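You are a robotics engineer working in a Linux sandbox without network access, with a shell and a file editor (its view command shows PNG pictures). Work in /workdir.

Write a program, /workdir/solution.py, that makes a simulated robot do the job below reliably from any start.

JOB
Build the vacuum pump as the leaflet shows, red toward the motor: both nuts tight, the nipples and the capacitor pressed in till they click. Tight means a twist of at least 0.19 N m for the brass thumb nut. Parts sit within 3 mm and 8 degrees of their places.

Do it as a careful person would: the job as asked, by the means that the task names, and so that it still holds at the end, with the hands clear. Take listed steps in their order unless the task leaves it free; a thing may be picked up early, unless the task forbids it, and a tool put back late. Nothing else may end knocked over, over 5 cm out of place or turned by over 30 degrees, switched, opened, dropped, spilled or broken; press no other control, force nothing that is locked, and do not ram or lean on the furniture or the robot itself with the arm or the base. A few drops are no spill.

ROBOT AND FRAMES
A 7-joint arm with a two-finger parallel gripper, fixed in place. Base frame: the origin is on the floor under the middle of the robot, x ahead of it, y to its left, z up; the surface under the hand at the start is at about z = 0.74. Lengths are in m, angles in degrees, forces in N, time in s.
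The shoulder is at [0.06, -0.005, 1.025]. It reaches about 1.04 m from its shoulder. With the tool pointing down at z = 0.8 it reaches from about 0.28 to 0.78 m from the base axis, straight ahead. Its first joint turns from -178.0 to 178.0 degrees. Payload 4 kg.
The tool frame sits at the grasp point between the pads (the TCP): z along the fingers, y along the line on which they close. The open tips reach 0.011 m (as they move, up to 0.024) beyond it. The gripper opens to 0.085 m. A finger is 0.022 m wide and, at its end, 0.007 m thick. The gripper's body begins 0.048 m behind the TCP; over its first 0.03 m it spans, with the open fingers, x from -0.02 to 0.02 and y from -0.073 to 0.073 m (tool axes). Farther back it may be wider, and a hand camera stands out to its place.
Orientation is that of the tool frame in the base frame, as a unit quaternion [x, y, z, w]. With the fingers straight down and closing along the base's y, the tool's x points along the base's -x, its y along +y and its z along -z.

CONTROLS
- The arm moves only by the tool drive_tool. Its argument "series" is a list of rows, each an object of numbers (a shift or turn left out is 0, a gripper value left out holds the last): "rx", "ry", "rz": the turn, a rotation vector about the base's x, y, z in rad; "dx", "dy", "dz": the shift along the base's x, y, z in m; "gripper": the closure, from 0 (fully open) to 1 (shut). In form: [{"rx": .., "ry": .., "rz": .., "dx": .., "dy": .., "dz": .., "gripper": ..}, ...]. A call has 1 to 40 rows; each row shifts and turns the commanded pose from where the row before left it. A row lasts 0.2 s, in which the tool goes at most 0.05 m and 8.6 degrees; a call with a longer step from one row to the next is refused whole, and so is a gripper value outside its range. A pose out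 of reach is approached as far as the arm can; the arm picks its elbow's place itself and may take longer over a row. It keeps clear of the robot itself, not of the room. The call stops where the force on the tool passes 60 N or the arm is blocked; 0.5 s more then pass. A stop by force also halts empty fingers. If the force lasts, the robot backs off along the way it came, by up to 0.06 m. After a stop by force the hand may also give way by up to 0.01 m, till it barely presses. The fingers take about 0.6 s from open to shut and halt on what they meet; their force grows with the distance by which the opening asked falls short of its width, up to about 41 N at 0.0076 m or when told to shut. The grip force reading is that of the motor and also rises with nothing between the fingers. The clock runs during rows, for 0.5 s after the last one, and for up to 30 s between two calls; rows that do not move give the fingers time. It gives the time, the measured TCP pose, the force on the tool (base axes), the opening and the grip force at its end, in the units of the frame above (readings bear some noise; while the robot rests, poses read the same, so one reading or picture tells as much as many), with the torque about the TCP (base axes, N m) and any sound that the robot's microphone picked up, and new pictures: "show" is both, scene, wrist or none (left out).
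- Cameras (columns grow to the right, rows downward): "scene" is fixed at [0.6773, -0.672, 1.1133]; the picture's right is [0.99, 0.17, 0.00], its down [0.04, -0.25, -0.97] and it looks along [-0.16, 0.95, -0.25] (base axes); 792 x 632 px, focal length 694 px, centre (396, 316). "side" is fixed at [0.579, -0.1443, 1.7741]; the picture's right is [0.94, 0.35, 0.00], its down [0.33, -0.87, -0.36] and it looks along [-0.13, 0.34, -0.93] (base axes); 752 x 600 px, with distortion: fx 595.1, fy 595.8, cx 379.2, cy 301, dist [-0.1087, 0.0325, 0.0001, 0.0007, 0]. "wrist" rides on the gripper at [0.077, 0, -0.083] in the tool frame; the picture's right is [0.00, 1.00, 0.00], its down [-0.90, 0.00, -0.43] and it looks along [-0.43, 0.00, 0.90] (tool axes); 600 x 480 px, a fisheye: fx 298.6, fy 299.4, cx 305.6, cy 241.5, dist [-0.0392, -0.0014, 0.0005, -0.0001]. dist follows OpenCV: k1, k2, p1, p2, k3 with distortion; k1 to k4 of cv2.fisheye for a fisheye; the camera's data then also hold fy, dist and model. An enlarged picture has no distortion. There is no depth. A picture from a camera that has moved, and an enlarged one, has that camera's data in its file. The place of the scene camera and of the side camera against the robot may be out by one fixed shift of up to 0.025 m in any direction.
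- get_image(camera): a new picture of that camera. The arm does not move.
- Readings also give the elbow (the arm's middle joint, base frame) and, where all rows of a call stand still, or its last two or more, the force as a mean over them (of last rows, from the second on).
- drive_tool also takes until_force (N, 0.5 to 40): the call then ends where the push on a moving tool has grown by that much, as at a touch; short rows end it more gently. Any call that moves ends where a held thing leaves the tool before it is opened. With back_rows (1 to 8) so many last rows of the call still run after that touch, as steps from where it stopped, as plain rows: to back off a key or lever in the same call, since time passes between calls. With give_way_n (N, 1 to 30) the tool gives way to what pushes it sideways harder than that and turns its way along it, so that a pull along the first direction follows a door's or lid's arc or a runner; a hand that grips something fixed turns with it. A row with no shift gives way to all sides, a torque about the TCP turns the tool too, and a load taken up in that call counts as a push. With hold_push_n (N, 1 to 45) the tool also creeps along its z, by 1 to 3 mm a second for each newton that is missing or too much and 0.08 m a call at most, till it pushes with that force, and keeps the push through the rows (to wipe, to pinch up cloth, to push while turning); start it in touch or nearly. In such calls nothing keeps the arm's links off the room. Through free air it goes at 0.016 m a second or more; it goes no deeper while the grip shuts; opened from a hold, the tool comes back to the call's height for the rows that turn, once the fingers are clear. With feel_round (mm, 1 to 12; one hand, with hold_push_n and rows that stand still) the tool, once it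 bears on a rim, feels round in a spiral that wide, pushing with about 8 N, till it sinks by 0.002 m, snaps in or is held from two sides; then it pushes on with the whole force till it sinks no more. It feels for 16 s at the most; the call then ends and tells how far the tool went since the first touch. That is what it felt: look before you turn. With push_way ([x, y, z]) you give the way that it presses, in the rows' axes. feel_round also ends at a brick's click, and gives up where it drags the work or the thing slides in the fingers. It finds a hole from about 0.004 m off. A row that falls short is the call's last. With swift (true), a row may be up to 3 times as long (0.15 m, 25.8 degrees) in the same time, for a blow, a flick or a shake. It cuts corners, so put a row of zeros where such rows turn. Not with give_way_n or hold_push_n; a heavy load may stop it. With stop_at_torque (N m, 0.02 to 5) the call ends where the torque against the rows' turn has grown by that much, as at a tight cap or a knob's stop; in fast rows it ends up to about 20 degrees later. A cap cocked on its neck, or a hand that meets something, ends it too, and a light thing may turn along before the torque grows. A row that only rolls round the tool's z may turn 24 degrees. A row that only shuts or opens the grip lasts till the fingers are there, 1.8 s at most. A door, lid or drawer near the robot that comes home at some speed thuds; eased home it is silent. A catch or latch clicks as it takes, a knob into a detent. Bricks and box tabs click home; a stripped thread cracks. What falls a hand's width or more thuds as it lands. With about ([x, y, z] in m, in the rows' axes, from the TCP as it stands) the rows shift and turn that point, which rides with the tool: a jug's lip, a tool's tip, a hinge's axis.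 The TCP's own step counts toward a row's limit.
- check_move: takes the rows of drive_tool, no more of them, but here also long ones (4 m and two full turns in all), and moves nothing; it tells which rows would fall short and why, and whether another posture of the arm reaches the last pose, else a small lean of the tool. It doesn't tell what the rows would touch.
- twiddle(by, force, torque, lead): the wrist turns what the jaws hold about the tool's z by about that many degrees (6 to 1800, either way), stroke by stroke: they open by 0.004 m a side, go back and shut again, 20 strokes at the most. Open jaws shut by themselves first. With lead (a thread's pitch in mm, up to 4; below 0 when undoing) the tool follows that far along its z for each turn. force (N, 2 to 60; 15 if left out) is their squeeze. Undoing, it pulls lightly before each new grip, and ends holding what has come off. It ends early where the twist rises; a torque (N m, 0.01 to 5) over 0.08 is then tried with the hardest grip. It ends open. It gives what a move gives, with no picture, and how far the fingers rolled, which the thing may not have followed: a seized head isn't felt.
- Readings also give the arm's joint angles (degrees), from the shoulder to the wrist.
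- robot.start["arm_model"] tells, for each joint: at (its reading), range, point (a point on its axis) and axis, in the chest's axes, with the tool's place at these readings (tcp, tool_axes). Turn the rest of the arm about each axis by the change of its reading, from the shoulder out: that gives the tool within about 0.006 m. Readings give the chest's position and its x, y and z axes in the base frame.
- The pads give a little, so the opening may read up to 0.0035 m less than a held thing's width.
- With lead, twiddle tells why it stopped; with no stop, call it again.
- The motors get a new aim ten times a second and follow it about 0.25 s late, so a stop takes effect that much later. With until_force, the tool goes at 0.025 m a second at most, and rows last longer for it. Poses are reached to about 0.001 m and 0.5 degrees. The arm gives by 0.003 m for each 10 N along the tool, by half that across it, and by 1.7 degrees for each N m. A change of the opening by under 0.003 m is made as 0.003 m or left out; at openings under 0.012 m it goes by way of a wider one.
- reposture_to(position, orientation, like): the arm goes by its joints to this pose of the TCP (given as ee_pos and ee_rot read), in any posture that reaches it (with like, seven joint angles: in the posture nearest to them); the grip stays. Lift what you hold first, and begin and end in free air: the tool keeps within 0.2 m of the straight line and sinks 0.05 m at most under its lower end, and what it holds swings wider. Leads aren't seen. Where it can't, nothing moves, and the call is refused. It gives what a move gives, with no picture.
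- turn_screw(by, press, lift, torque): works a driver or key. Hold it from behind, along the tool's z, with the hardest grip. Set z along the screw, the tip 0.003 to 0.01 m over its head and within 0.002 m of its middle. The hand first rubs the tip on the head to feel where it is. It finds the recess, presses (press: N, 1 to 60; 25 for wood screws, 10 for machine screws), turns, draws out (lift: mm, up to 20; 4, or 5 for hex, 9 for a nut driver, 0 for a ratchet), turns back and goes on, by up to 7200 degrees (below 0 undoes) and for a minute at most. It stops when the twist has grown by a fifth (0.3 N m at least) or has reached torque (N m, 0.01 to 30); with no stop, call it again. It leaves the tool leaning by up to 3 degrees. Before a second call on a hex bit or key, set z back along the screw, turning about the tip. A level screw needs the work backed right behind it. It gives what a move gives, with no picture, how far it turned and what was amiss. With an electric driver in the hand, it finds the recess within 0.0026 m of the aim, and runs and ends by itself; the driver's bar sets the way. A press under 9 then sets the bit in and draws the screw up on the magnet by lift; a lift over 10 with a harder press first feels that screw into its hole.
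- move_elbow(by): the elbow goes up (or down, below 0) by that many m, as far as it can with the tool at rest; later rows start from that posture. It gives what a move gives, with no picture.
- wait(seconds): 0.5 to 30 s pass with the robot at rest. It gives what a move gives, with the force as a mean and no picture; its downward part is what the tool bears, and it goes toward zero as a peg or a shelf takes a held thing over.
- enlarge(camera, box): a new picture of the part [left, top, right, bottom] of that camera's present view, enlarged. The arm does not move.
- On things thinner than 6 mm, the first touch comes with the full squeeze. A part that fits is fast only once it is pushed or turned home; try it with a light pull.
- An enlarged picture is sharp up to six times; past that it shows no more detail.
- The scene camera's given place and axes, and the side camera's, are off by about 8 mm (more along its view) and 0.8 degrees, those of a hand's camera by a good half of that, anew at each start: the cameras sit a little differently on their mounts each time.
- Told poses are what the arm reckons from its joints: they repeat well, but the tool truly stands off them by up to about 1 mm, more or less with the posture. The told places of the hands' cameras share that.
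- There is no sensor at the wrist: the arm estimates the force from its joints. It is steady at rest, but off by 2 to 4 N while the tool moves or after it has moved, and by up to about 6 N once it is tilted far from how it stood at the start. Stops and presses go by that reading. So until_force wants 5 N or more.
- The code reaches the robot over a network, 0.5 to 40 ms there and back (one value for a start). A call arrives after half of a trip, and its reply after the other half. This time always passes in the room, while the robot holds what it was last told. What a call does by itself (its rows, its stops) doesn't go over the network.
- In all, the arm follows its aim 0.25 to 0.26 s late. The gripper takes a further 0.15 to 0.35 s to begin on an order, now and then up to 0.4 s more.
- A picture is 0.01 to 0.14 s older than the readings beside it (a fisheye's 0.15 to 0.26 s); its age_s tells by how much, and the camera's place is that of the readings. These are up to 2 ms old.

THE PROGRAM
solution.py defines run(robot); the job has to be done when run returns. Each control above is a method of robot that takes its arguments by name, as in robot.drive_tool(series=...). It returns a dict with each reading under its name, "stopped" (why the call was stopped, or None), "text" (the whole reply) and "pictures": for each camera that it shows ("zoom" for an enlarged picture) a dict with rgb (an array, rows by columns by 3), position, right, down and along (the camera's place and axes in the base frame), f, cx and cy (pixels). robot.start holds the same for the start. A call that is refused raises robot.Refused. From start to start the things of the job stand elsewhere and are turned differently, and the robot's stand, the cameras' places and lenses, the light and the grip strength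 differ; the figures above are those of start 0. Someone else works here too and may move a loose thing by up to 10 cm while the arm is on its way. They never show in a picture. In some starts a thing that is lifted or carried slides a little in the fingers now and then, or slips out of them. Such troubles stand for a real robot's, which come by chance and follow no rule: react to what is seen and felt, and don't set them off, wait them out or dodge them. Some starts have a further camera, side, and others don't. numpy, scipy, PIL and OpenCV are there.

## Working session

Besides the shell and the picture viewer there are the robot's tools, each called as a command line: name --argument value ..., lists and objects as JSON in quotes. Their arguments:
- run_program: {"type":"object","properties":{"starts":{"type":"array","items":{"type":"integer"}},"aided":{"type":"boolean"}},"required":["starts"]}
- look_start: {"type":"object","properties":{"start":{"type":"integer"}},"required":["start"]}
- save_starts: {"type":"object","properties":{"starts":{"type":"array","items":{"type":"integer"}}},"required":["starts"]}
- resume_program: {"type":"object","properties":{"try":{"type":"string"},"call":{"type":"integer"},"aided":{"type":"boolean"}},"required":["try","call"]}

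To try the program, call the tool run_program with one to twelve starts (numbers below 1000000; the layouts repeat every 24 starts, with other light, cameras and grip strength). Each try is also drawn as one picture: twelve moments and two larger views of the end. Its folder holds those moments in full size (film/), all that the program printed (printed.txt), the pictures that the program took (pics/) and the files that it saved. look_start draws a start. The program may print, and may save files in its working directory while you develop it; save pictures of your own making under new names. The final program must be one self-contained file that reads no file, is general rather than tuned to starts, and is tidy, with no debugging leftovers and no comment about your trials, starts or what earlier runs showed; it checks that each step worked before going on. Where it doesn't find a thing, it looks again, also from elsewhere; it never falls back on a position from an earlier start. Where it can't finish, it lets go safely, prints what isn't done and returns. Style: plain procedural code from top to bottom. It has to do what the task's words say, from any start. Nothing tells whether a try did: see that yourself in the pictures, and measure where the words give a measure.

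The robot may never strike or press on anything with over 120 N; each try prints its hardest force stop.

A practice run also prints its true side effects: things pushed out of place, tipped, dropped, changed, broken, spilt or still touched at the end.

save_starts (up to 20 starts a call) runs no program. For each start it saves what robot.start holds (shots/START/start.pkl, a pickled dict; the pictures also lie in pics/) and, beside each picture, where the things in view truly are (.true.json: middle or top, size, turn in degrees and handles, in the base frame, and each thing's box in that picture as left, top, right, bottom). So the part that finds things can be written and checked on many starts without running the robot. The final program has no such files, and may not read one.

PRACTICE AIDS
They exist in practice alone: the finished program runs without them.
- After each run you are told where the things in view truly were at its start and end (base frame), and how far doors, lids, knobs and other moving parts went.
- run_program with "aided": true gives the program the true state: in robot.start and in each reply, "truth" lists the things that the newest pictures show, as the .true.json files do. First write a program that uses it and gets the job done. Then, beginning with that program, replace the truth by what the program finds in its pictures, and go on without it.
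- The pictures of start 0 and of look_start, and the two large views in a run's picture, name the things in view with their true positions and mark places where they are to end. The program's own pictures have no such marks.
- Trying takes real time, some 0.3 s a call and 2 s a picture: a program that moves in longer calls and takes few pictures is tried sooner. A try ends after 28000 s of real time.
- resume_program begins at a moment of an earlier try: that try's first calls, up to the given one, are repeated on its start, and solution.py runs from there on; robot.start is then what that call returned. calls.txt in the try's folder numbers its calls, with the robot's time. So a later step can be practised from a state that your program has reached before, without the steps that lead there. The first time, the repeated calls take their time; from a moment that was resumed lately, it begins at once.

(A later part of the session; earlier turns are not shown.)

```bash
cd /workdir && cat src/d_arm.py src/e_travel.py src/f_find.py
```

```text
# ---------------------------------------------------------------- the arm

def forward(job, joints):
    """The tool's pose at these joint angles, and how it changes with each of them."""
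    model, chain = job["arm"], job["chest"]
    points, axes = [], []
    for point, axis, change in zip(model["point"], model["axis"], np.radians(joints - model["at"])):
        points.append(apply(chain, point))
        axes.append(chain[:3, :3] @ axis)
        spin = cv2.Rodrigues(axis * change)[0]
        chain = chain @ pose_of(point - spin @ point, spin)
    tool = chain @ model["tool"]
    return tool, np.r_[np.cross(axes, tool[:3, 3] - points).T, 300 * np.array(axes).T]


def posture(job, tool, least_bend=18):
    """Joint angles, with the elbow up and the wrist bent down, that reach this pose with room to spare; or None."""
    way = tool[:3, 3] - WRIST * tool[:3, 2] - job["shoulder"]
    span = np.linalg.norm(way)
    if span > 729 or np.linalg.norm((way + job["shoulder"] - job["chest"][:3, 3])[:2]) < 280:
        return None
    bend = np.degrees(np.arccos((span ** 2 - UPPER_ARM ** 2 - FOREARM ** 2) / (2 * UPPER_ARM * FOREARM)))
    lift = angle(way, UP) - np.degrees(np.arcsin(FOREARM * np.sin(np.radians(bend)) / span))
    hand = inverse(turn("z", heading(way)) @ turn("y", lift + bend)) @ tool
    if angle(hand[:3, 2], UP) < least_bend or hand[0, 2] < -0.1:
        return None
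    first, second, third = Rotation.from_matrix(hand[:3, :3]).as_euler("ZYZ", degrees=True)
    joints = np.array([heading(way), lift, 0, bend, -first, second, wrap(180 - third)])
    free = [0, 1, 3, 4, 5, 6]
    for _ in range(6):
        now, rates = forward(job, joints)
        error = np.r_[tool[:3, 3] - now[:3, 3], 300 * rotation_between(now, tool)]
        if np.linalg.norm(error) < 0.5:
            low, high = job["arm"]["range"].T
            return joints if ((joints > low + 5) & (joints < high - 5)).all() else None
        joints[free] += np.degrees(np.linalg.lstsq(rates[:, free], error, rcond=None)[0])
    return None


def call(job, control, **arguments):
    """Calls one of the robot's controls and keeps its readings."""
    try:
        reply = getattr(job["robot"], control)(**arguments)
    except job["robot"].Refused as refusal:
        raise Setback(f"the robot refused a move: {refusal}") from refusal
    keep_readings(job, reply)
    return reply


def keep_readings(job, reply):
    job["tool"] = pose_of(1000 * np.array(reply["ee_pos"]), Rotation.from_quat(reply["ee_rot"]).as_matrix())
    job["gap"] = 1000 * reply["finger_gap"]
    job["force"] = np.array(reply["ft_force"])
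    job["joints"] = np.array(reply["joint angles"])
    job["clicked"] |= any(sound in str(reply.get("heard")) for sound in ("snap", "click"))


def rows_between(start, end, step):
    way, spin = end[:3, 3] - start[:3, 3], rotation_between(start, end)
    count = int(np.ceil(max(np.linalg.norm(way) / step, np.linalg.norm(spin) / 0.14) - 1e-6))
    return [dict(zip(("dx", "dy", "dz", "rx", "ry", "rz"), (np.r_[way / 1000, spin] / count).tolist())) for _ in range(count)]


def move(job, *path, step=40.0, **options):
    """Drives the tool in straight lines through the poses; step is the longest shift of a row. Tells if it was stopped."""
    rows = [row for start, end in zip((job["aim"],) + path, path) for row in rows_between(start, end, step)] or [{}]
    for first in range(0, len(rows), 40):
        reply = call(job, "drive_tool", series=rows[first:first + 40], **options)
        stopped = bool(reply["stopped"]) or "out of reach" in reply["text"]
        if stopped:
            break
    job["aim"], job["still"] = job["tool"] if stopped else path[-1], False
    check_held(job)
    return stopped


def rise(job, height):
    """Goes straight up into free air, and reckons on from where the tool then stands."""
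    move(job, raised(job["aim"], height), step=10)
    job["aim"] = job["tool"]


def feel_to(job, goal, force=7, step=3.0):
    """Goes slowly to a pose, or until it meets something. Gives how far it stays short."""
    way = unit(goal[:3, 3] - job["aim"][:3, 3])
    stopped = move(job, goal, step=step, until_force=force)
    short = (goal[:3, 3] - job["tool"][:3, 3]) @ way
    if stopped:
        job["aim"] = pose_of(-short * way) @ goal
    return short


def open_to(job, gap):
    return call(job, "drive_tool", series=[{"gripper": float(np.clip(1 - gap / 85, 0, 1))}])


def check_held(job):
    if job["held"] is not None and job["gap"] < job["held"]["least gap"]:
        job["held"] = None
        raise Setback("it slipped out of the fingers")


def look(job, point, half):
    """An enlarged picture of the hand camera that shows half mm all round a point."""
    if not job["still"]:
        call(job, "wait", seconds=0.5)
        job["still"] = True
        check_held(job)
    lens = job["lens"]
    local = apply(inverse(job["tool"] @ job["mount"] @ job["camera"]), point)
    corners = local + half * np.array([[1, 0, 0], [-1, 0, 0], [0, 1, 0], [0, -1, 0]])
    pixels = fisheye_pixels(lens, corners)
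    size = np.array(lens["rgb"].shape[1::-1])
    side = np.clip(np.ptp(pixels, axis=0).max() / 2, 50, size[1] / 2)
    middle = np.clip((pixels.min(axis=0) + pixels.max(axis=0)) / 2, side, size - side)
    reply = job["robot"].enlarge(camera="wrist", box=[int(v) for v in np.r_[middle - side, middle + side]])
    return make_view(reply["pictures"]["zoom"], job["tool"], job["gap"], job["mount"])


def fisheye_pixels(lens, local):
    theta = np.arctan2(np.linalg.norm(local[:, :2], axis=1), local[:, 2])
    bent = theta * (1 + sum(k * theta ** (2 * n + 2) for n, k in enumerate(lens["dist"][:4])))
    return unit(local[:, :2]) * bent[:, None] * [lens["f"], lens["fy"]] + [lens["cx"], lens["cy"]]


def start_job(robot):
    """All that the program knows, in one dict."""
    start, lens = robot.start, robot.start["pictures"]["wrist"]
    told = start["arm_model"]
    arm = {"point": 1000 * np.array(told["point"]), "axis": unit(told["axis"]), "at": np.array(told["at"]),
           "range": np.array(told["range"]), "tool": pose_of(1000 * np.array(told["tcp"]), np.array(told["tool_axes"]).T)}
    chest = pose_of(1000 * np.array(start["chest position"]), np.array(start["chest axes"]).T)
    job = {"robot": robot, "arm": arm, "chest": chest, "shoulder": apply(chest, arm["point"][1]), "lens": lens,
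           "mount": np.eye(4), "still": True, "clicked": False, "fixed": [], "loose": [], "built": [], "held": None,
           "surveys": 0, "false finds": [], "failed grips": []}
    keep_readings(job, start)
    job["aim"] = job["tool"]
    job["camera"] = inverse(job["tool"]) @ make_view(lens, job["tool"], job["gap"], job["mount"])["told"]
    return job


# ---------------------------------------------------------------- keeping clear of things

def distance_to(model, pose, points):
    """The least distance of the points from the model, holes not counted; at most 50."""
    points = apply(inverse(pose), points)
    points = points[np.linalg.norm(points - model["middle"], axis=1) < model["radius"] + 60]
    least = 50.0
    for shape in model["shapes"]:
        if len(points) and not shape["cut"]:
            local = points if shape["frame"] is None else apply(inverse(shape["frame"]), points)
            radii, heights = shape["profile"][:, :1], shape["profile"][:, 1:2]
            out = core_distance(shape, local) - np.maximum(radii[1:], radii[:-1])
            over = np.maximum(heights[:-1] - local[:, 2], local[:, 2] - heights[1:])
            gaps = np.where((out > 0) & (over > 0), np.hypot(out, over), np.maximum(out, over))
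            least = min(least, gaps.min())
    return least


def obstacles(job, without=None):
    """Every known thing as a (model, pose) pair."""
    parts = [part for part in job["loose"] + job["built"] if part is not without]
    return job["fixed"] + [(part["model"], part["pose"]) for part in parts]


def clearance(things, tool, points):
    world = apply(tool, points)
    low, high = world.min(axis=0), world.max(axis=0)
    return min([distance_to(model, pose, world) for model, pose in things
                if np.linalg.norm(pose[:3, 3] - np.clip(pose[:3, 3], low, high)) < 2 * model["radius"] + 25] + [50.0])


def raised(pose, height):
    return shift(z=height) @ pose


def carried_points(job):
    """The hand's points, with those of the part that it holds."""
    part = job["held"]
    points = hand_points(job["gap"])
    return points if part is None else np.vstack([points, apply(part["in_hand"], model_points(part["model"]))])


def reposture(job, tool):
    call(job, "reposture_to", position=(tool[:3, 3] / 1000).tolist(), like=posture(job, tool).tolist(),
         orientation=Rotation.from_matrix(tool[:3, :3]).as_quat().tolist())
    job["aim"], job["still"] = tool, False


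def route(job, goal):
    """Poses that swing the arm by its joints to the goal, lifted over whatever is in the way. A part is carried low."""
    start, things, points = job["aim"], obstacles(job), carried_points(job)
    first, last = posture(job, start), posture(job, goal)
    if last is None:
        raise Setback("a place is out of reach")
    first = job["joints"] if first is None else first
    count = int(max(np.abs(last - first).max() / 7, np.linalg.norm(goal[:3, 3] - start[:3, 3]) / 28)) + 2
    path = [start] + [forward(job, joints)[0] for joints in np.linspace(first, last, count)[1:-1]] + [goal]
    heights = np.linspace(start[2, 3], goal[2, 3], count)
    if job["held"] is not None:
        heights[1:-1] = heights.min()
    for index, tool in enumerate(path):
        while clearance(things, raised(tool, heights[index] - tool[2, 3]), points) < 14:
            heights[index] += 12
    heights = np.minimum(np.maximum.accumulate(heights), np.maximum.accumulate(heights[::-1])[::-1])
    heights = np.max([heights, np.r_[heights[1:], 0] - 12, np.r_[0, heights[:-1]] - 12], axis=0)
    return [raised(tool, height - tool[2, 3]) for tool, height in zip(path, heights)] + [goal]


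def try_travel(job, goal):
    """Takes the hand to a pose in free air. If the arm has wound itself up, it starts afresh from high above."""
    for _ in range(3):
        stopped = move(job, *route(job, goal), step=45 if job["held"] is None else 20)
        if abs(job["joints"][2]) > 30:
            call(job, "move_elbow", by=0.2)
        if stopped or job["joints"][5] < 0:
            log("   UNWIND", job["joints"], posture(job, goal))  # dev
            move(job, raised(job["aim"], 60), until_force=15)
            move(job, *route(job, ready_pose(job)), step=45)
            reposture(job, ready_pose(job))
        elif arrived(job, goal):
            job["aim"] = raised(goal, job["tool"][2, 3] - goal[2, 3])
            return True
        else:
            log("   OFF", six(inverse(goal) @ job["tool"]), job["joints"])  # dev
            job["aim"] = job["tool"]
    return False


def travel(job, goal):
    if not try_travel(job, goal):
        raise Setback("the arm did not get there")


def arrived(job, goal):
    return np.linalg.norm(goal[:3, 3] - job["tool"][:3, 3]) < 3 and np.linalg.norm(rotation_between(job["tool"], goal)) < 0.04


def ready_pose(job):
    """A pose high over the bench, in the direction in which the arm stands."""
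    outward = heading(job["tool"][:3, 3] - job["shoulder"])
    return shift(*job["shoulder"][:2], TABLE + 370) @ turn("z", outward) @ shift(470) @ hand_down(0, 25)


# ---------------------------------------------------------------- finding the pump

def pump_in_view(view):
    """The pump's pose in a wide picture from above, with a score that counts the edges of its body and of its board."""
    flat, body, board = make_model([BASE_PLATE], 10, 110, 4), MODELS["body"], make_model([BOARD], 0, 450, 6, 3)
    under = on_level(view, np.array(view["rgb"].shape[1::-1]) * (0.5, 0.3), TABLE + 10)
    guesses = [found for yaw in range(0, 180, 5) for found in slide(view, flat, pose_of(under) @ turn("z", yaw), 700, 3, count=6)
               if 300 < np.linalg.norm(found[1][:2, 3]) < 900]
    about_middle = shift(*BASE_PLATE["at"]) @ turn("z", 180) @ shift(*-BASE_PLATE["at"])
    guesses = [(score * share_in_sight(view, body, pose), pose) for _, guess in best_of(guesses, 60)
               for way in (guess, guess @ about_middle) for score, pose in slide(view, body, way, 15, 2)]
    found = [(0.0, None)]
    for _, pose in best_of(guesses, 12):
        pose = fit([view], body, pose, (10, 10, 5, 0.1, 0.1, 5), (6, 4, 3))
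        around = fit([view], board, pose, (5, 5, 5, 0.3, 0.3, 2), (12, 8, 5))
        supports = [edge_support([view], model, at) * min(1, 1.5 * share_in_sight(view, model, at))
                    for model, at in ((body, pose), (board, around))]
        found.append((np.sqrt(np.prod(supports)), pose))
    return best_of(found, 1)[0]


def best_of(scored, count):
    return sorted(scored, key=lambda entry: -entry[0])[:count]


def view_from(job, point, yaw, pitch, place):
    """Brings the hand camera to where a point has this place in its frame, as near to that yaw and pitch as it can."""
    things, points = obstacles(job), carried_points(job)
    changes = product((0, -25, 25, -50, 50), (0, 10, -10, 20, -20, 30, -30), (1, 1.2, 1.4))
    for spin, tip, farther in sorted(changes, key=lambda change: np.abs(change) @ (1, 2, 150)):
        hand = hand_down(yaw + spin, pitch + tip)
        tool = pose_of(point - apply(hand @ job["mount"] @ job["camera"], np.multiply(place, farther))) @ hand
        if posture(job, tool, 32) is not None and clearance(things, tool, points) > 25:
            return try_travel(job, tool)
    return False


def set_pump(job, pump):
    job["pump"] = pose_of(pump[:3, 3]) @ turn("z", heading(pump[:3, 0]))
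    job["fixed"][:2] = [(MODELS["body"], job["pump"]), (BENCH, job["pump"])]


def find_pump(job):
    """Finds the pump in what the camera sees from high up."""
    score, pump = pump_in_view(look(job, apply(job["tool"] @ job["camera"], (0, 0, 480)), 600))
    if score < 0.42:
        raise Setback("the pump's body does not show")
    set_pump(job, pump)


def find_leaflet(job):
    """Finds the leaflet behind the board, so that the hand keeps clear of it. Gives the picture that showed it."""
    middle = apply(job["pump"], (-35, 200, 100))
    for place in [(0, -100, 480), (120, -60, 520), (-120, -60, 440)]:
        if view_from(job, middle, heading(job["pump"][:3, 1]), 40, place):
            view = look(job, middle, 420)
            guesses = [found for x in range(-200, 140, 40) for yaw in range(-6, 7, 2) for found in
                       slide(view, LEAFLET, job["pump"] @ shift(x, 175, -5) @ turn("z", yaw), 30, 6)]
            pose = fit([view], LEAFLET, best_of(guesses, 1)[0][1], (10, 10, 5, 0.3, 0.3, 2), (12, 8, 5, 3))
            if edge_support([view], LEAFLET, pose) > 0.45:
                job["fixed"].append((LEAFLET, pose))
                return view
    raise Setback("the leaflet does not show")


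CALIBRATION_VIEWS = [(150, -5, (40, 0, 260)), (90, -5, (-40, 0, 280)), (90, 20, (130, -60, 290)),
                     (20, 15, (0, -50, 215)), (0, 25, (170, -120, 330)), (-20, 25, (-170, -20, 300)),
                     (-90, 20, (-130, -60, 290)), (-90, -5, (40, 0, 280)), (-150, 0, (-30, 0, 225))]


def calibrate(job):
    """Looks at the pump from several sides, to learn its pose and how the camera truly sits on the hand."""
    body = MODELS["body"]
    middle = apply(job["pump"], (-25, 8, 45))
    views = [look(job, middle, 100) for yaw, pitch, place in CALIBRATION_VIEWS
             if view_from(job, middle, heading(middle - job["shoulder"]) + yaw, pitch, place)]
    corners = np.array([(x, y, z) for x in (-100, 50) for y in (-40, 70) for z in (10, 80)])

    def mismatch(x, seen):
        remount(views, twist(x[:6]) @ job["mount"])
        wanted = apply(job["pump"] @ twist(np.r_[x[6:9], 0, 0, x[9]]), corners)
        return np.r_[np.ravel([project(view, wanted) - pixels for view, pixels in seen]), x[:3] / 3, x[3:6] * 100]

    for _ in range(2):
        poses = [(view, fit([view], body, pose, (10, 10, 10, 0.5, 0.5, 3), (4, 3, 2, 1, 0.7)))
                 for view in views for _, pose in slide(view, body, job["pump"], 25, 1.2)]
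        seen = [(view, project(view, apply(pose, corners))) for view, pose in poses if edge_support([view], body, pose) > 0.6]
        if len(seen) < 5:
            raise Setback("the pump's body does not show clearly")
        x = least_squares(mismatch, np.zeros(10), loss="soft_l1", f_scale=3, x_scale="jac", args=(seen,)).x
        job["mount"] = twist(x[:6]) @ job["mount"]
        set_pump(job, job["pump"] @ twist(np.r_[x[6:9], 0, 0, x[9]]))
        remount(views, job["mount"])


def measure_bench(job):
    """Finds the things that stay where they are."""
    job["fixed"], job["mount"] = [], np.eye(4)
    find_pump(job)
    view = find_leaflet(job)
    in_camera = inverse(view["camera"]) @ job["fixed"][2][1]
    calibrate(job)
    remount([view], job["mount"])
    pose = view["camera"] @ in_camera
    pose = shift(*pose[:2, 3], job["pump"][2, 3] - 5) @ turn("z", heading(pose[:3, 0]))
    job["fixed"][2] = LEAFLET, fit([view], LEAFLET, pose, (5, 5, 0.2, 0.1, 0.1, 1), (5, 3, 3))


def find_bench(job):
    """Looks down from high up, and farther to both sides, until the pump and the leaflet are found."""
    about_shoulder = pose_of(job["shoulder"])
    ready = inverse(about_shoulder) @ ready_pose(job)
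    for swing in (0, 20, -20, 45, -45, 80, -80):
        try:
            reposture(job, about_shoulder @ turn("z", swing) @ ready)
            measure_bench(job)
            return
        except Setback as setback:
            print(f"Finding the pump: {setback}")
            move(job, raised(job["aim"], ready_pose(job)[2, 3] - job["aim"][2, 3]))
    raise Setback("the pump and its leaflet were not found")
```

```bash
cd /workdir && cat src/g_search.py
```

```text
# ---------------------------------------------------------------- finding the loose parts

def model_of(name):
    return MODELS[PARTS[name][0]]


def middle_of(part):
    return apply(part["pose"], part["model"]["middle"])


def ground(job, point):
    """The height of the highest flat thing under a point: the table, the board, or a plate of the pump."""
    local = apply(inverse(job["pump"]), point)
    levels = [(shape, 0) for shape in (BASE_PLATE, BOARD, MODELS["body"]["shapes"][1])]
    levels += [(model_of(name)["shapes"][0], place[2]) for name, place in STEPS[:len(job["built"])] if not model_of(name)["round"]]
    tops = [foot + shape["profile"][-1, 1] for shape, foot in levels if core_distance(shape, local) < shape["profile"][-1, 0] + 1]
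    return job["pump"][2, 3] + max([-10] + [top for top in tops if top < max(local[2], 11)])


def resting(model, place, yaw, tilt):
    """The pose of a part that rests at this tilt with its middle over a place."""
    pose = turn("z", yaw) @ turn("y", tilt) @ shift(*-model["middle"])
    return pose_of(place) @ raised(pose, -apply(pose, model_points(model))[:, 2].min())


def turned(model, pose, spin):
    """The pose after a turn about the part's middle, in the part's axes."""
    return pose @ shift(*model["middle"]) @ spin @ shift(*-model["middle"])


def plan_view(job, view):
    """The picture as seen straight down from the same place, at 0.6 mm to the pixel on the board."""
    eye, height, size = view["camera"][:3, 3], job["pump"][2, 3] + 8, len(view["rgb"])
    camera = pose_of(eye) @ turn("z", heading(view["camera"][:3, 0])) @ turn("x", 180)
    corners = apply(inverse(camera), on_level(view, size * np.array([(0, 0), (1, 0), (0, 1), (1, 1)]), height))[:, :2]
    middle = apply(inverse(camera), on_level(view, (size / 2, size / 2), height))[:2]
    corners = np.clip(corners, middle - 200, middle + 200) / 0.6
    plan = {"camera": camera, "f": (eye[2] - height) / 0.6, "centre": -corners.min(axis=0), "grain": view["grain"],
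            "height": height}
    places = on_level(plan, np.dstack(np.meshgrid(*map(np.arange, 6 * np.ceil(np.ptp(corners, axis=0) / 6)))), height)
    pixels = project(view, places)
    plan["rgb"], plan["tone"] = sample(view["rgb"], pixels), sample(view["tone"], pixels)
    plan["open"] = (((pixels > 0) & (pixels < size)).all(axis=2)
                    & (core_distance(TABLE_TOP, apply(inverse(job["pump"]), places)) < 15)).astype(np.uint8)
    plan["unknown"] = plan["open"].copy()
    for finger in finger_boxes(view["gap"]):
        cover(plan, apply(view["tool"], box_points([finger], 100)))
    return plan


def plan_pixels(plan, points):
    return np.round(np.clip(project(plan, points), -9000, 9000)).astype(np.int32)


def cover(plan, points):
    """Takes the patch that the points span off the plan."""
    patch = cv2.convexHull(plan_pixels(plan, points))
    cv2.fillConvexPoly(plan["open"], patch, 0)
    cv2.fillConvexPoly(plan["unknown"], patch, 0)
    cv2.polylines(plan["unknown"], [patch], True, 0, 6)


def blank_out(plans, things):
    """Takes known things off the plans; of low and wide ones, on which a part may lie, only the edges."""
    for plan, (model, pose) in product(plans, things):
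        for shape in model["shapes"]:
            frame = pose if shape["frame"] is None else pose @ shape["frame"]
            rings = [apply(frame, ring(shape, r + model["play"], z, 4)[0]) for r, z, _ in shape["profile"]]
            if shape["cut"] or (shape["core"].min() > 10 and rings[-1][:, 2].max() < TABLE + 45):
                cv2.polylines(plan["unknown"], [plan_pixels(plan, points) for points in rings], True, 0, 6)
            else:
                cover(plan, np.vstack(rings))


def plans_of(job, views):
    plans = [plan_view(job, view) for view in views]
    blank_out(plans, obstacles(job))
    return plans


def likely_places(plan, model, colour, tilt):
    """Where the part's outline from above lies best on the plan, as (score, place, yaw)."""
    shrink = 2 if model["round"] else 3
    side = int(model["radius"] / 0.6)
    gate = (plan["open"] & (cv2.blur(colour_map(plan, colour).astype(np.float32), (side, side)) > 0.15))[::shrink, ::shrink]
    if not gate.any():
        return []
    left, top, width, height = cv2.boundingRect(gate)
    maps = [near * plan["unknown"][::shrink, ::shrink] for near in edge_maps(plan, shrink)]
    pose = resting(model, (0, 0, 0), 0, tilt)
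    points, tangents, _ = outline(model, apply(inverse(pose), (0, 0, 400)))
    every = max(1, len(points) // 80)
    points, normals = apply(pose, points[::every]), np.cross(tangents[::every] @ pose[:3, :3].T, UP)
    yaws = range(0, 180, 5) if not model["round"] else range(0, 360, 10) if tilt % 180 else [0]
    spins = [(inverse(plan["camera"]) @ turn("z", yaw))[:2, :3].T for yaw in yaws]
    scores = np.array([match(maps, points @ spin / 0.6 / shrink + (left, top), normals @ spin, (height, width)) for spin in spins])
    best = peaks(scores.max(axis=0) * gate[top:top + height, left:left + width], 4, model["radius"] / 0.6 / shrink)
    return [(score, on_level(plan, ((u + left) * shrink, (v + top) * shrink), plan["height"]), yaws[scores[:, v, u].argmax()])
            for score, (u, v) in best if score > 0.2]


def things_near(job, model, pose):
    """The known things that may hide some of a part."""
    parts = [part for part in job["loose"]
             if np.linalg.norm(middle_of(part) - pose[:3, 3]) < part["model"]["radius"] + model["radius"] + 15]
    things = [(BENCH, raised(job["pump"], -1.5))]
    if np.linalg.norm(pose[:3, 3] - job["pump"][:3, 3]) < 170:
        parts += [part for part in job["built"] if not part["model"]["round"]]
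        things += job["fixed"][:1]
    return things + [(part["model"], part["pose"]) for part in parts]


def sweep(views, model, poses, within, others):
    """Shifts poses with one middle to where the outline lies best on all the pictures together. Gives (score, pose) for each."""
    middle, cell = apply(poses[0], model["middle"]), max(0.6, model["radius"] / 40)
    level = np.arange(-within, within, cell)
    shifts = np.stack(np.meshgrid(level, level, np.arange(-12, 22, 1.5)), -1).reshape(len(level), -1, 3)
    moves = [np.float32(project(view, middle + shifts) - project(view, middle)) for view in views]
    found = []
    for pose in poses:
        total = 0.03 * (shifts[..., 2] == 0)
        for view, moved in zip(views, moves):
            scores, shrink = shift_scores(view, model, pose, within + 14, cell, others)
            total += sample(scores + cv2.dilate(scores, np.ones((3, 3))), moved / shrink + len(scores) // 2) / (2 * len(views))
        found.append((total.max(), pose_of(shifts.reshape(-1, 3)[total.argmax()]) @ pose))
    return found


def likelihood(views, model, pose, others):
    """The edge support of a pose, lessened if the pictures show little of it; 0 if it lies inside another thing."""
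    for other, place in others:
        if inside(other["shapes"], apply(inverse(place) @ pose, model_points(model)), 1.5).mean() > 0.1:
            return 0.0
    seen = sum(share_in_sight(view, model, pose, others) for view in views)
    return edge_support(views, model, pose, others) * min(1, seen / 1.3)


def pin_down(job, views, name, pose, within):
    """Fits a part that lies near a pose. Gives the part with a score from 0 to 1."""
    model, tilts = model_of(name), PARTS[name][2]
    others = things_near(job, model, pose)
    views = [view for view in views if in_sight(view, apply(raised(pose, 4), model_points(model)[::5]), others).mean() > 0.45]
    if not model["round"]:
        spins = [turn("x", roll) @ turn("y", pitch) for roll, pitch in [(0, 0), (-13, 0), (13, 0), (0, -9), (0, 9)]]
    elif abs(pose[2, 2]) > 0.8:
        spins = [np.eye(4)] + [turn("z", way) @ turn("x", 22) for way in range(0, 360, 90)]
    else:
        spins = [twist(np.r_[0, 0, 0, pose[2, :3] * np.radians(yaw)]) for yaw in range(0, 360, 12)]
    reaches = (2, 1.2, 0.8, 0.5) if model["round"] else (4, 3, 2, 1.2, 0.7)
    found = []
    for _, guess in best_of(sweep(views, model, [turned(model, pose, spin) for spin in spins], within, others), 2):
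        free = fit(views, model, guess, (3, 3, 3, 8, 8, 8), reaches, others)
        tilt = min(tilts, key=lambda rest: abs(rest - angle(free[:3, 2], UP)))
        middle = apply(free, model["middle"])
        flat = resting(model, (*middle[:2], ground(job, middle)), heading(free[:3, 2 if tilt % 180 else 0]), tilt)
        flat = fit(views, model, flat, (3, 3, 0.05, 0.01, 0.01, 8), reaches, others)
        found += [(likelihood(views, model, free, others), free), (1.08 * likelihood(views, model, flat, others), flat)]
    support, pose = best_of(found, 1)[0]
    if not model["round"]:
        # All plates have the same rim and stud holes; only their further shapes tell them apart.
        support *= min(1, edge_support(views, model, pose, others, first_shape=3) / 0.6)
    if name == "head" and views and port_colours(views, pose) < 0:
        pose = pose @ turn("z", 180)
    if model is MODELS["valve"] and dot_on_top(views, pose) < 0:
        pose = turned(model, pose, turn("x", 180))
    return make_part(name, pose, support, views)


def make_part(name, pose, support, views):
    """A part as the pictures show it; its score counts its edges and its colour."""
    model = model_of(name)
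    share = max([0] + [colour_share(view, apply(pose, model_points(model)), PARTS[name][1]) for view in views])
    part = {"name": name, "model": model, "pose": pose, "score": support * min(1, share / 0.4)}
    part["views"] = views  # dev
    return part


def dot_on_top(views, pose):
    """Above 0 if the valve's dark dot is on the end that the pose has on top."""
    votes = 0
    for view, (height, sign) in product(views, [(15, 1), (0, -1)]):
        dot = apply(pose, ring(solid([(2, height)]), 2, height, 1)[0])
        if angle(sign * pose[:3, 2], view["camera"][:3, 3] - dot[0]) < 72:
            votes += sign * (colour_share(view, dot, "grey") - 0.2)
    return votes


def port_colours(views, pose):
    """Near 1 if the head's red port is on its -x side, near -1 if it is on the other."""
    ports = [apply(pose, ring(solid([(9, 21)], (x, 0)), 9, 21, 3)[0]) for x in (-PORT, PORT)]
    return np.mean([sign * (colour_share(view, port, "red") - colour_share(view, port, "blue"))
                    for view in views for sign, port in zip((1, -1), ports)])


def missing(job):
    """The names of the parts whose places are not known, the largest first."""
    names = [name for name, _ in STEPS]
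    for part in job["loose"] + job["built"]:
        names.remove(part["name"])
    return sorted(names, key=lambda name: -model_of(name)["radius"])


def trust(job, name, point):
    """Less than 1 where a closer look has shown that the part is not."""
    return 0.6 ** sum(name == other and np.linalg.norm(point[:2] - place[:2]) < 12 for other, place in job["false finds"])


def candidates(job, views, plans, name, tilts):
    """Fits a part to its likeliest places at each of the tilts. Gives (score, part) pairs."""
    model, tried, found = model_of(name), [], []
    for count, tilt in enumerate(tilts):
        guesses = [(score * trust(job, name, place), place, yaw) for plan in plans
                   for score, place, yaw in likely_places(plan, model, PARTS[name][1], tilt)]
        for _, place, yaw in best_of(guesses, 40):
            if len(tried) == 4 + 3 * count or any(score > 0.85 for score, _ in found):
                break
            if all(np.linalg.norm(place - other) > 9 for other in tried):
                tried.append(place)
                for rest in tilts:
                    part = pin_down(job, views, name, resting(model, (*place[:2], ground(job, place)), yaw, rest), 12)
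                    found.append((part["score"] * trust(job, name, middle_of(part)), part))
    return found


def search(job, views, least=0.45):
    """Looks for the missing parts in the pictures and notes those that it finds, the plain cases first."""
    plans = plans_of(job, views)
    for rests, enough in ((1, max(least, 0.6)), (None, least)):
        for name in missing(job):
            score, part = best_of(candidates(job, views, plans, name, PARTS[name][2][:rests]) + [(0, None)], 1)[0]
            if score > enough:
                job["loose"].append(part)
                blank_out(plans, [(part["model"], part["pose"])])


def survey(job):
    """Looks over the whole table, each time from other places."""
    views, back = [], heading(job["pump"][:3, 1])
    aside, spin, least = [(0, 0, 0.45), (60, 30, 0.38), (-60, -30, 0.3)][job["surveys"] % 3]
    stations = np.linspace(-430, 360, 6) + aside
    for x in stations if apply(inverse(job["pump"]), job["tool"][:3, 3])[0] < -35 else stations[::-1]:
        point = apply(job["pump"], (x, -120, 0))
        if view_from(job, point, back + spin + 0.3 * wrap(heading(point - job["shoulder"]) - back), 25, (0, 0, 400)):
            views += [look(job, apply(job["pump"], (x, y, 0)), 165) for y in (-110, 105)]
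    job["loose"], job["surveys"] = [], job["surveys"] + 1
    search(job, views, least)
    log(" SURVEY", missing(job), [round(part["score"], 2) for part in job["loose"]])  # dev


def look_twice(job, point, half, distance):
    """Pictures of a point from its left and from its right."""
    yaw = heading(point - job["shoulder"])
    return [look(job, point, half) for side in (-1, 1) if view_from(job, point, yaw, 25, np.array([side / 3, -0.2, 1]) * distance)]


def look_closely(job, part):
    """The part as close pictures show it, in whichever way it rests. If two leave doubt, two more are taken."""
    name, model, middle = part["name"], part["model"], middle_of(part)
    views = look_twice(job, middle, model["radius"] + 20, 210)
    seen = pin_down(job, views, name, part["pose"], 10)
    if seen["score"] < 0.8:
        seen = best_of(candidates(job, views, plans_of(job, views), name, PARTS[name][2]) + [(seen["score"], seen)], 1)[0][1]
    log("   close", name, seen["score"], round(angle(seen["pose"][:3, 2], UP)))  # dev
    if 0.35 < seen["score"] < 0.7:
        middle, yaw = middle_of(seen), heading(middle - job["shoulder"])
        views += [look(job, middle, model["radius"] + 20) for pitch, place in [(0, (0, -30, 210)), (40, (0, -80, 210))]
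                  if view_from(job, middle, yaw, pitch, place)]
        seen = pin_down(job, views, name, seen["pose"], 6)
        log("   closer", name, seen["score"], round(angle(seen["pose"][:3, 2], UP)))  # dev
    note("found", name, views, seen["pose"])  # dev
    return seen


def forget(job, part):
    job["loose"] = [other for other in job["loose"] if other is not part]


def look_round(job, point):
    """Looks for the missing parts round a point."""
    search(job, look_twice(job, np.r_[point[:2], job["pump"][2, 3]], 150, 340))
    log(" ROUND", missing(job))  # dev


def look_on_pump(job, name):
    """Looks for a part that has fallen onto the pump."""
    model, top = model_of(name), raised(job["pump"], ground(job, apply(job["pump"], 200 * UP)) - job["pump"][2, 3])
    views = look_twice(job, top[:3, 3], model["radius"] + 60, 250)
    if model["round"]:
        guesses = product(product((-34, 0, 34), (-12, 12), [0]), [0], PARTS[name][2], [17])
    else:
        guesses = product([(0, 0, 12), (0, 0, 42)], range(0, 180, 10), [0], [40])
    part = max((pin_down(job, views, name, resting(model, apply(top, place), yaw, tilt), within)
                for place, yaw, tilt, within in guesses), key=lambda found: found["score"])
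    log(" ONPUMP", part["score"], six(inverse(job["pump"]) @ part["pose"]))  # dev
    if part["score"] > 0.6:
        job["loose"].append(part)


def confirm(job, part, least):
    """Measures how a known part lies now. If it has gone, looks round for it and gives None."""
    forget(job, part)
    seen = look_closely(job, part)
    if seen["score"] > least:
        job["loose"].append(seen)
        return seen
    if seen["score"] < 0.45:
        job["false finds"].append((part["name"], middle_of(part)))
    look_round(job, middle_of(part))
    return None


def nearest(parts, point):
    return sorted(parts, key=lambda part: np.linalg.norm(middle_of(part) - point))


def locate(job, name):
    """Finds a loose part of this name."""
    for least in (0.65, 0.58, 0.5, 0.45, 0.45):
        if not any(part["name"] == name for part in job["loose"]):
            survey(job)
        known = nearest([part for part in job["loose"] if part["name"] == name], job["tool"][:3, 3])
        if not known:
            break
        part = confirm(job, known[0], least)
        if part is not None:
            return part
    raise Setback("it is nowhere to be seen")
```

```bash
cd /workdir && cat src/h_grip.py
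```

```text
# ---------------------------------------------------------------- taking and turning parts

STEEPEST = 58


def gripping(anchor, closing, up, pitch, width):
    """The tool pose whose pads close on an anchor, and reach just down to it, leaning by pitch."""
    frame = pose_of(anchor, np.c_[np.cross(closing, up), closing, up])
    aside = 9 * np.clip(pitch / 45, -1, 1)
    rise = (11 - abs(aside)) * abs(np.sin(np.radians(pitch)))
    return frame @ shift(z=rise) @ hand_down(0, pitch) @ shift(aside, 0, -tip_reach(width))


def holds_on(part):
    """Where the pads can bear on a part, as (a point between them, how far they reach below it, closing, up, width, cost)."""
    kind, pose, height = PARTS[part["name"]][0], part["pose"], part["model"]["height"]
    axis, spokes = pose[:3, 2], {way: (pose @ turn("z", way))[:3, 0] for way in ANY_WAY}
    if axis[2] > 0.8 or not part["model"]["round"]:
        return [(apply(pose, (0, 0, lows[-1] + 2)), lows[-1] + 2 - low, spokes[way], axis, width, 8 * (low - lows[0]))
                for width, lows, ways in GRIPS[kind] for way, low in product(ways, lows)]
    (width, along), across = SIDE_GRIPS[kind], unit(np.cross(axis, UP))
    holds = [(apply(pose, (0, 0, along)), depth, closing, unit(UP - closing * closing[2]), width, 30 - 3 * depth)
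             for closing in (spokes.values() if axis[2] < -0.9 else (across, -across)) for depth in (10, 6.8, 5, 3.5)]
    if axis[2] >= -0.9:
        up = np.cross(across, axis)
        holds += [(middle_of(part) + 5 * up, depth, closing, up, height, 105 - 3 * depth)
                  for closing in (axis, -axis) for depth in (11.8, 9, 2)]
    return holds


def grip_choices(part):
    """All ways to grip a part, as (tool pose, width, cost)."""
    choices, is_round = [], part["model"]["round"]
    pitches = (0, -4, 4, -8, 8, -15, 15, -25, 25, -35, 35, -45, 45, -55, 55)
    for (point, depth, closing, up, width, cost), pitch in product(holds_on(part), pitches):
        centred, way = gripping(point - depth * up, closing, up, pitch, width), np.cross(closing, up)
        for aside in (0, -1, 1, -2, 2):
            tool = pose_of(aside * (4.5 if is_round else 11) * way) @ centred
            x, _, z = apply(inverse(tool), point)
            if (abs(x) < 9.5 and z < tip_reach(width) - 1.5) or aside == 0 or width == 54:
                choices.append((tool, width, cost + 20 * abs(aside)))
    return choices


def seen_from_hand(part, tool):
    """A part's pose in the tool frame. A collar is the same both ways up, and counts as upright as can be."""
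    in_hand = inverse(tool) @ part["pose"]
    return turned(part["model"], in_hand, turn("x", 180)) if part["name"] == "collar" and in_hand[2, 2] > 0 else in_hand


def next_rest(model, in_hand, leeway=0):
    """The tilt at which a part that is held like this is best put down; None if it can go straight in."""
    lean = angle(in_hand[:3, 2], -UP)
    aside = abs(apply(in_hand, model["middle"])[0])
    if lean < 10 + leeway and aside < 3.5 + leeway / 3 if model["round"] else lean < 18 + leeway and abs(in_hand[1, 1]) > 0.9:
        return None
    if abs(in_hand[1, 2]) > 0.7:
        return 90
    if lean < STEEPEST + (25 if model["height"] < 1.1 * model["radius"] else 0):
        return max(0, lean - STEEPEST)
    return 90 if lean < 90 + STEEPEST else 180


def things_on_bench(job, without=None):
    return [thing for thing in obstacles(job, without) if thing[0] is not BENCH]


@lru_cache(maxsize=64)
def coming_in(width, gap):
    """The points that the hand passes while it comes in and closes."""
    return np.vstack([hand_points(width)] + [hand_points(gap) - back * UP for back in (0, 8, 18, 32)])


def room_to_grip(job, part, tool, width, gap):
    """How far the hand stays from other things while it comes in and closes; below 0 if it cannot."""
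    for points in (coming_in(width, gap)[::23], coming_in(width, gap)):
        room = clearance(things_on_bench(job, part), tool, points) - 1
        if room < 0 or clearance([job["fixed"][1]], tool, points) < 0.5:
            return -1
    return -1 if any(posture(job, pose) is None for pose in (tool, tool @ shift(z=-40), raised(tool, 40))) else room


def plan_grip(job, part):
    """The best grip as (tool pose, width, opening on the way in), or None."""
    choices = []
    for tool, width, cost in grip_choices(part):
        in_hand = seen_from_hand(part, tool)
        rest, lean = next_rest(part["model"], in_hand), angle(in_hand[:3, 2], -UP)
        slant = angle(tool[:3, 2], -UP)
        cost += 3 * lean if rest is None else 150 + 2 * rest + max(slant, abs(lean - rest))
        cost += abs(wrap(heading(tool[:3, 0]) - heading(tool[:3, 3] - job["shoulder"]))) / 15
        cost += 0 if part["model"]["round"] else 60 * abs(in_hand[1, 0])
        cost += 70 * sum(np.linalg.norm(tool[:3, 3] - other[:3, 3]) < 8 and abs(tool[:3, 1] @ other[:3, 1]) > 0.9
                         and angle(tool[:3, 2], other[:3, 2]) < 5 for other in job["failed grips"])
        choices += [(cost, tool, width, width + 12), (cost + 25, tool, width, width + 6)]
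    best, least = None, np.inf
    for cost, tool, width, gap in sorted(choices, key=lambda choice: choice[0]):
        if cost > least:
            break
        room = room_to_grip(job, part, tool, width, gap)
        cost += 6 * max(0, 4 - room) ** 2
        if room > 0 and cost < least:
            best, least = (tool, width, gap), cost
    return best


def take(job, part, tool, width, gap):
    """Grips a part and lifts it. A last look from just above it corrects the aim."""
    model, in_hand = part["model"], seen_from_hand(part, tool)
    part["pose"] = tool @ in_hand
    open_to(job, gap)
    travel(job, tool @ shift(z=-40))
    view = look(job, middle_of(part), model["radius"] + 8)
    others = [thing for thing in things_near(job, model, part["pose"]) if thing[1] is not part["pose"]]
    guess = best_of(slide(view, model, part["pose"], 5, 0.3, others=others) + [(0, part["pose"])], 1)[0][1]
    pose = fit([view], model, guess, (2, 2, 0.05, 0.05, 0.05, 1), (1, 0.6, 0.4), others)
    score = make_part(part["name"], pose, edge_support([view], model, pose, others), [view])["score"]
    log("   hover", score, apply(pose, model["middle"]) - middle_of(part))  # dev
    note("hover", part["name"], [view], pose)  # dev
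    if share_in_sight(view, model, part["pose"], others) < 0.3:
        pose = part["pose"]
    elif score < 0.5 * part["score"]:
        job["failed grips"].append(tool)
        raise Setback("it is no longer where it was")
    part["pose"], tool = pose, pose @ inverse(in_hand)
    move(job, tool @ shift(z=-30))
    short = feel_to(job, tool, 9, 5)
    if short > 2:
        short = feel_to(job, tool, 9)
    log("   at grip", six(inverse(tool) @ job["tool"]), job["force"])  # dev
    part["in_hand"] = inverse(job["tool"]) @ pose
    part["in_hand"][1, 3] = in_hand[1, 3]
    asked = width - (1.5 if part["name"] == "gasket" else 9)
    if short < 3.5:
        open_to(job, asked)
    log("   gap", job["gap"], width)  # dev
    if not (width + asked) / 2 < job["gap"] < width + 2.5:
        job["failed grips"].append(tool)
        open_to(job, gap)
        move(job, tool @ shift(z=-40))
        raise Setback("the fingers did not get round it")
    forget(job, part)
    job["held"], part["width"], part["least gap"] = part, width, (job["gap"] + asked) / 2
    move(job, raised(tool, 35), step=12)


def look_at_held(job, others=()):
    """Measures how the held part sits in the fingers, in which it may have slid. Gives the picture."""
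    part = job["held"]
    model, pose = part["model"], job["tool"] @ part["in_hand"]
    view = look(job, apply(pose, model["middle"]), model["radius"] + 12)
    axes = job["tool"][:3, :3]
    steady = fit([view], model, pose, (0.5, 0.5, 0.02, 0.1, 0.1, 2), (1.2, 0.8, 0.5, 0.3), others, axes)
    found = [(edge_support([view], model, steady, others) + 0.06, steady)]
    starts = product((0, -3, 3), (0, 3, 7), (0, -10, 10)) if found[0][0] < 0.7 else [(0, 0, 0)]
    frame = pose_of(apply(pose, model["middle"]), axes)
    for x, z, pitch in starts:
        slid = frame @ shift(x, 0, z) @ turn("y", pitch) @ inverse(frame) @ pose
        slid = fit([view], model, slid, (3, 0.5, 3, 2, 8, 3), (2.5, 1.5, 1, 0.6, 0.4, 0.3), others, axes)
        found.append((edge_support([view], model, slid, others), slid))
    for s, p in found[:2] + best_of(found[2:], 1): log("   held", s, six(inverse(frame) @ p @ inverse(pose) @ frame))  # dev
    part["score"], pose = best_of(found, 1)[0]
    if part["score"] > 0.4:
        part["in_hand"] = inverse(job["tool"]) @ pose
    note("held", part["name"], [view], pose)  # dev
    return view


def free_spots(job, part):
    """Places on the board with room for a part and the fingers, the handiest first."""
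    things = things_on_bench(job)
    radius, spots = part["model"]["radius"], []
    for x, y in product(range(-380, 320, 20), range(-130, 100, 20)):
        spot = apply(job["pump"], (x, y, 0))
        rails = min(core_distance(rail, np.array([x, y])) for rail in RAILS)
        edge = (BOARD["core"] - np.abs((x, y) - BOARD["at"])).min()
        room = min(clearance(things, pose_of(spot), np.array([[0, 0, 5]])), rails, edge)
        reach = np.linalg.norm((spot - job["shoulder"])[:2])
        way = np.linalg.norm(spot - job["tool"][:3, 3]) + np.hypot(x, y)
        if room > min(radius + 12, 49):
            spots.append((min(room, radius + 40) - max(0, abs(reach - 520) - 80) - way / 8, spot))
    return [spot for _, spot in best_of(spots, 25)]


def plan_put_down(job, part, tilt, spots):
    """The tool pose that puts the held part down at this tilt on one of the spots, with room for the next grip; or None."""
    model, in_hand = part["model"], part["in_hand"]
    axis = (hand_down(0) @ in_hand)[:3, 2]
    hand = tipping(axis, (turn("z", heading(axis)) @ turn("y", tilt))[:3, 2]) @ hand_down(0)
    middle = apply(hand @ in_hand, model["middle"])
    lowest = min(apply(hand, carried_points(job))[:, 2].min(), apply(hand, hand_points(part["width"]))[:, 2].min() - 0.8)
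    hand = shift(-middle[0], -middle[1], -lowest) @ hand
    lying = dict(part, pose=hand @ in_hand)
    righting = [(inverse(hand) @ tool, width) for tool, width, cost in (grip_choices(lying) if tilt >= 90 else ())
                if cost < 16 and (next_rest(model, seen_from_hand(lying, tool)) or 0) < tilt - 45]
    first = None
    for spot in spots:
        tools = [pose_of(spot) @ turn("z", yaw) @ hand for yaw in range(0, 360, 30)]
        for tool in sorted(tools, key=lambda tool: abs(wrap(heading(tool[:3, 0]) - heading(job["tool"][:3, 0])))):
            if (clearance(things_on_bench(job), tool @ in_hand, model_points(model)) > 12
                    and room_to_grip(job, part, tool, part["width"], part["width"] + 12) > 6):
                if not righting or sum(room_to_grip(job, part, tool @ grip, width, width + 12) > 6 for grip, width in righting) > 2:
                    return tool
                first = tool if first is None else first
    return first


def let_go(job, wider=8):
    part, job["held"] = job["held"], None
    part["pose"] = job["tool"] @ part["in_hand"]
    open_to(job, part["width"] + wider)


def put_down(job):
    """Puts the held part on a free spot of the board, as near to upright as this grip allows."""
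    part = job["held"]
    spots = free_spots(job, part)
    for measured in (False, True):
        tool = plan_put_down(job, part, next_rest(part["model"], part["in_hand"]) or 0, spots)
        if tool is None:
            raise Setback("there is no room to put it down")
        travel(job, raised(tool, 25))
        if not measured:
            look_at_held(job)
    feel_to(job, raised(tool, -0.3), 8)
    log("   put down", six(inverse(job["pump"]) @ job["tool"] @ part["in_hand"]), job["force"])  # dev
    let_go(job, 12)
    job["loose"].append(part)
    move(job, job["aim"] @ shift(z=-40), step=15)


def make_room(job, part):
    """Takes away a neighbour that keeps the fingers from a part."""
    for other in nearest(job["loose"], middle_of(part))[1:5]:
        if clearance([(other["model"], other["pose"])], part["pose"], model_points(part["model"])) < 25:
            other = confirm(job, other, 0.55)
            grip = None if other is None else plan_grip(job, other)
            if other is None or plan_grip(job, part) is not None:
                return
            if grip is not None:
                log(" MAKE ROOM", other["name"])  # dev
                take(job, other, *grip)
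                put_down(job)
                return
    raise Setback("the fingers cannot get at it")


def fetch(job, name):
    """Ends with a part of this name in the fingers, held so that it can go in."""
    for _ in range(6):
        part = locate(job, name)
        grip = plan_grip(job, part)
        if grip is None:
            make_room(job, part)
            continue
        log(" take", name, np.round(apply(inverse(job["pump"]), middle_of(part))), "tilt", round(angle(part["pose"][:3, 2], UP)), "slant", round(angle(grip[0][:3, 2], -UP)), grip[1:])  # dev
        take(job, part, *grip)
        if next_rest(part["model"], part["in_hand"]) is None:
            return part
        put_down(job)
    raise Setback("it could not be set upright")
```

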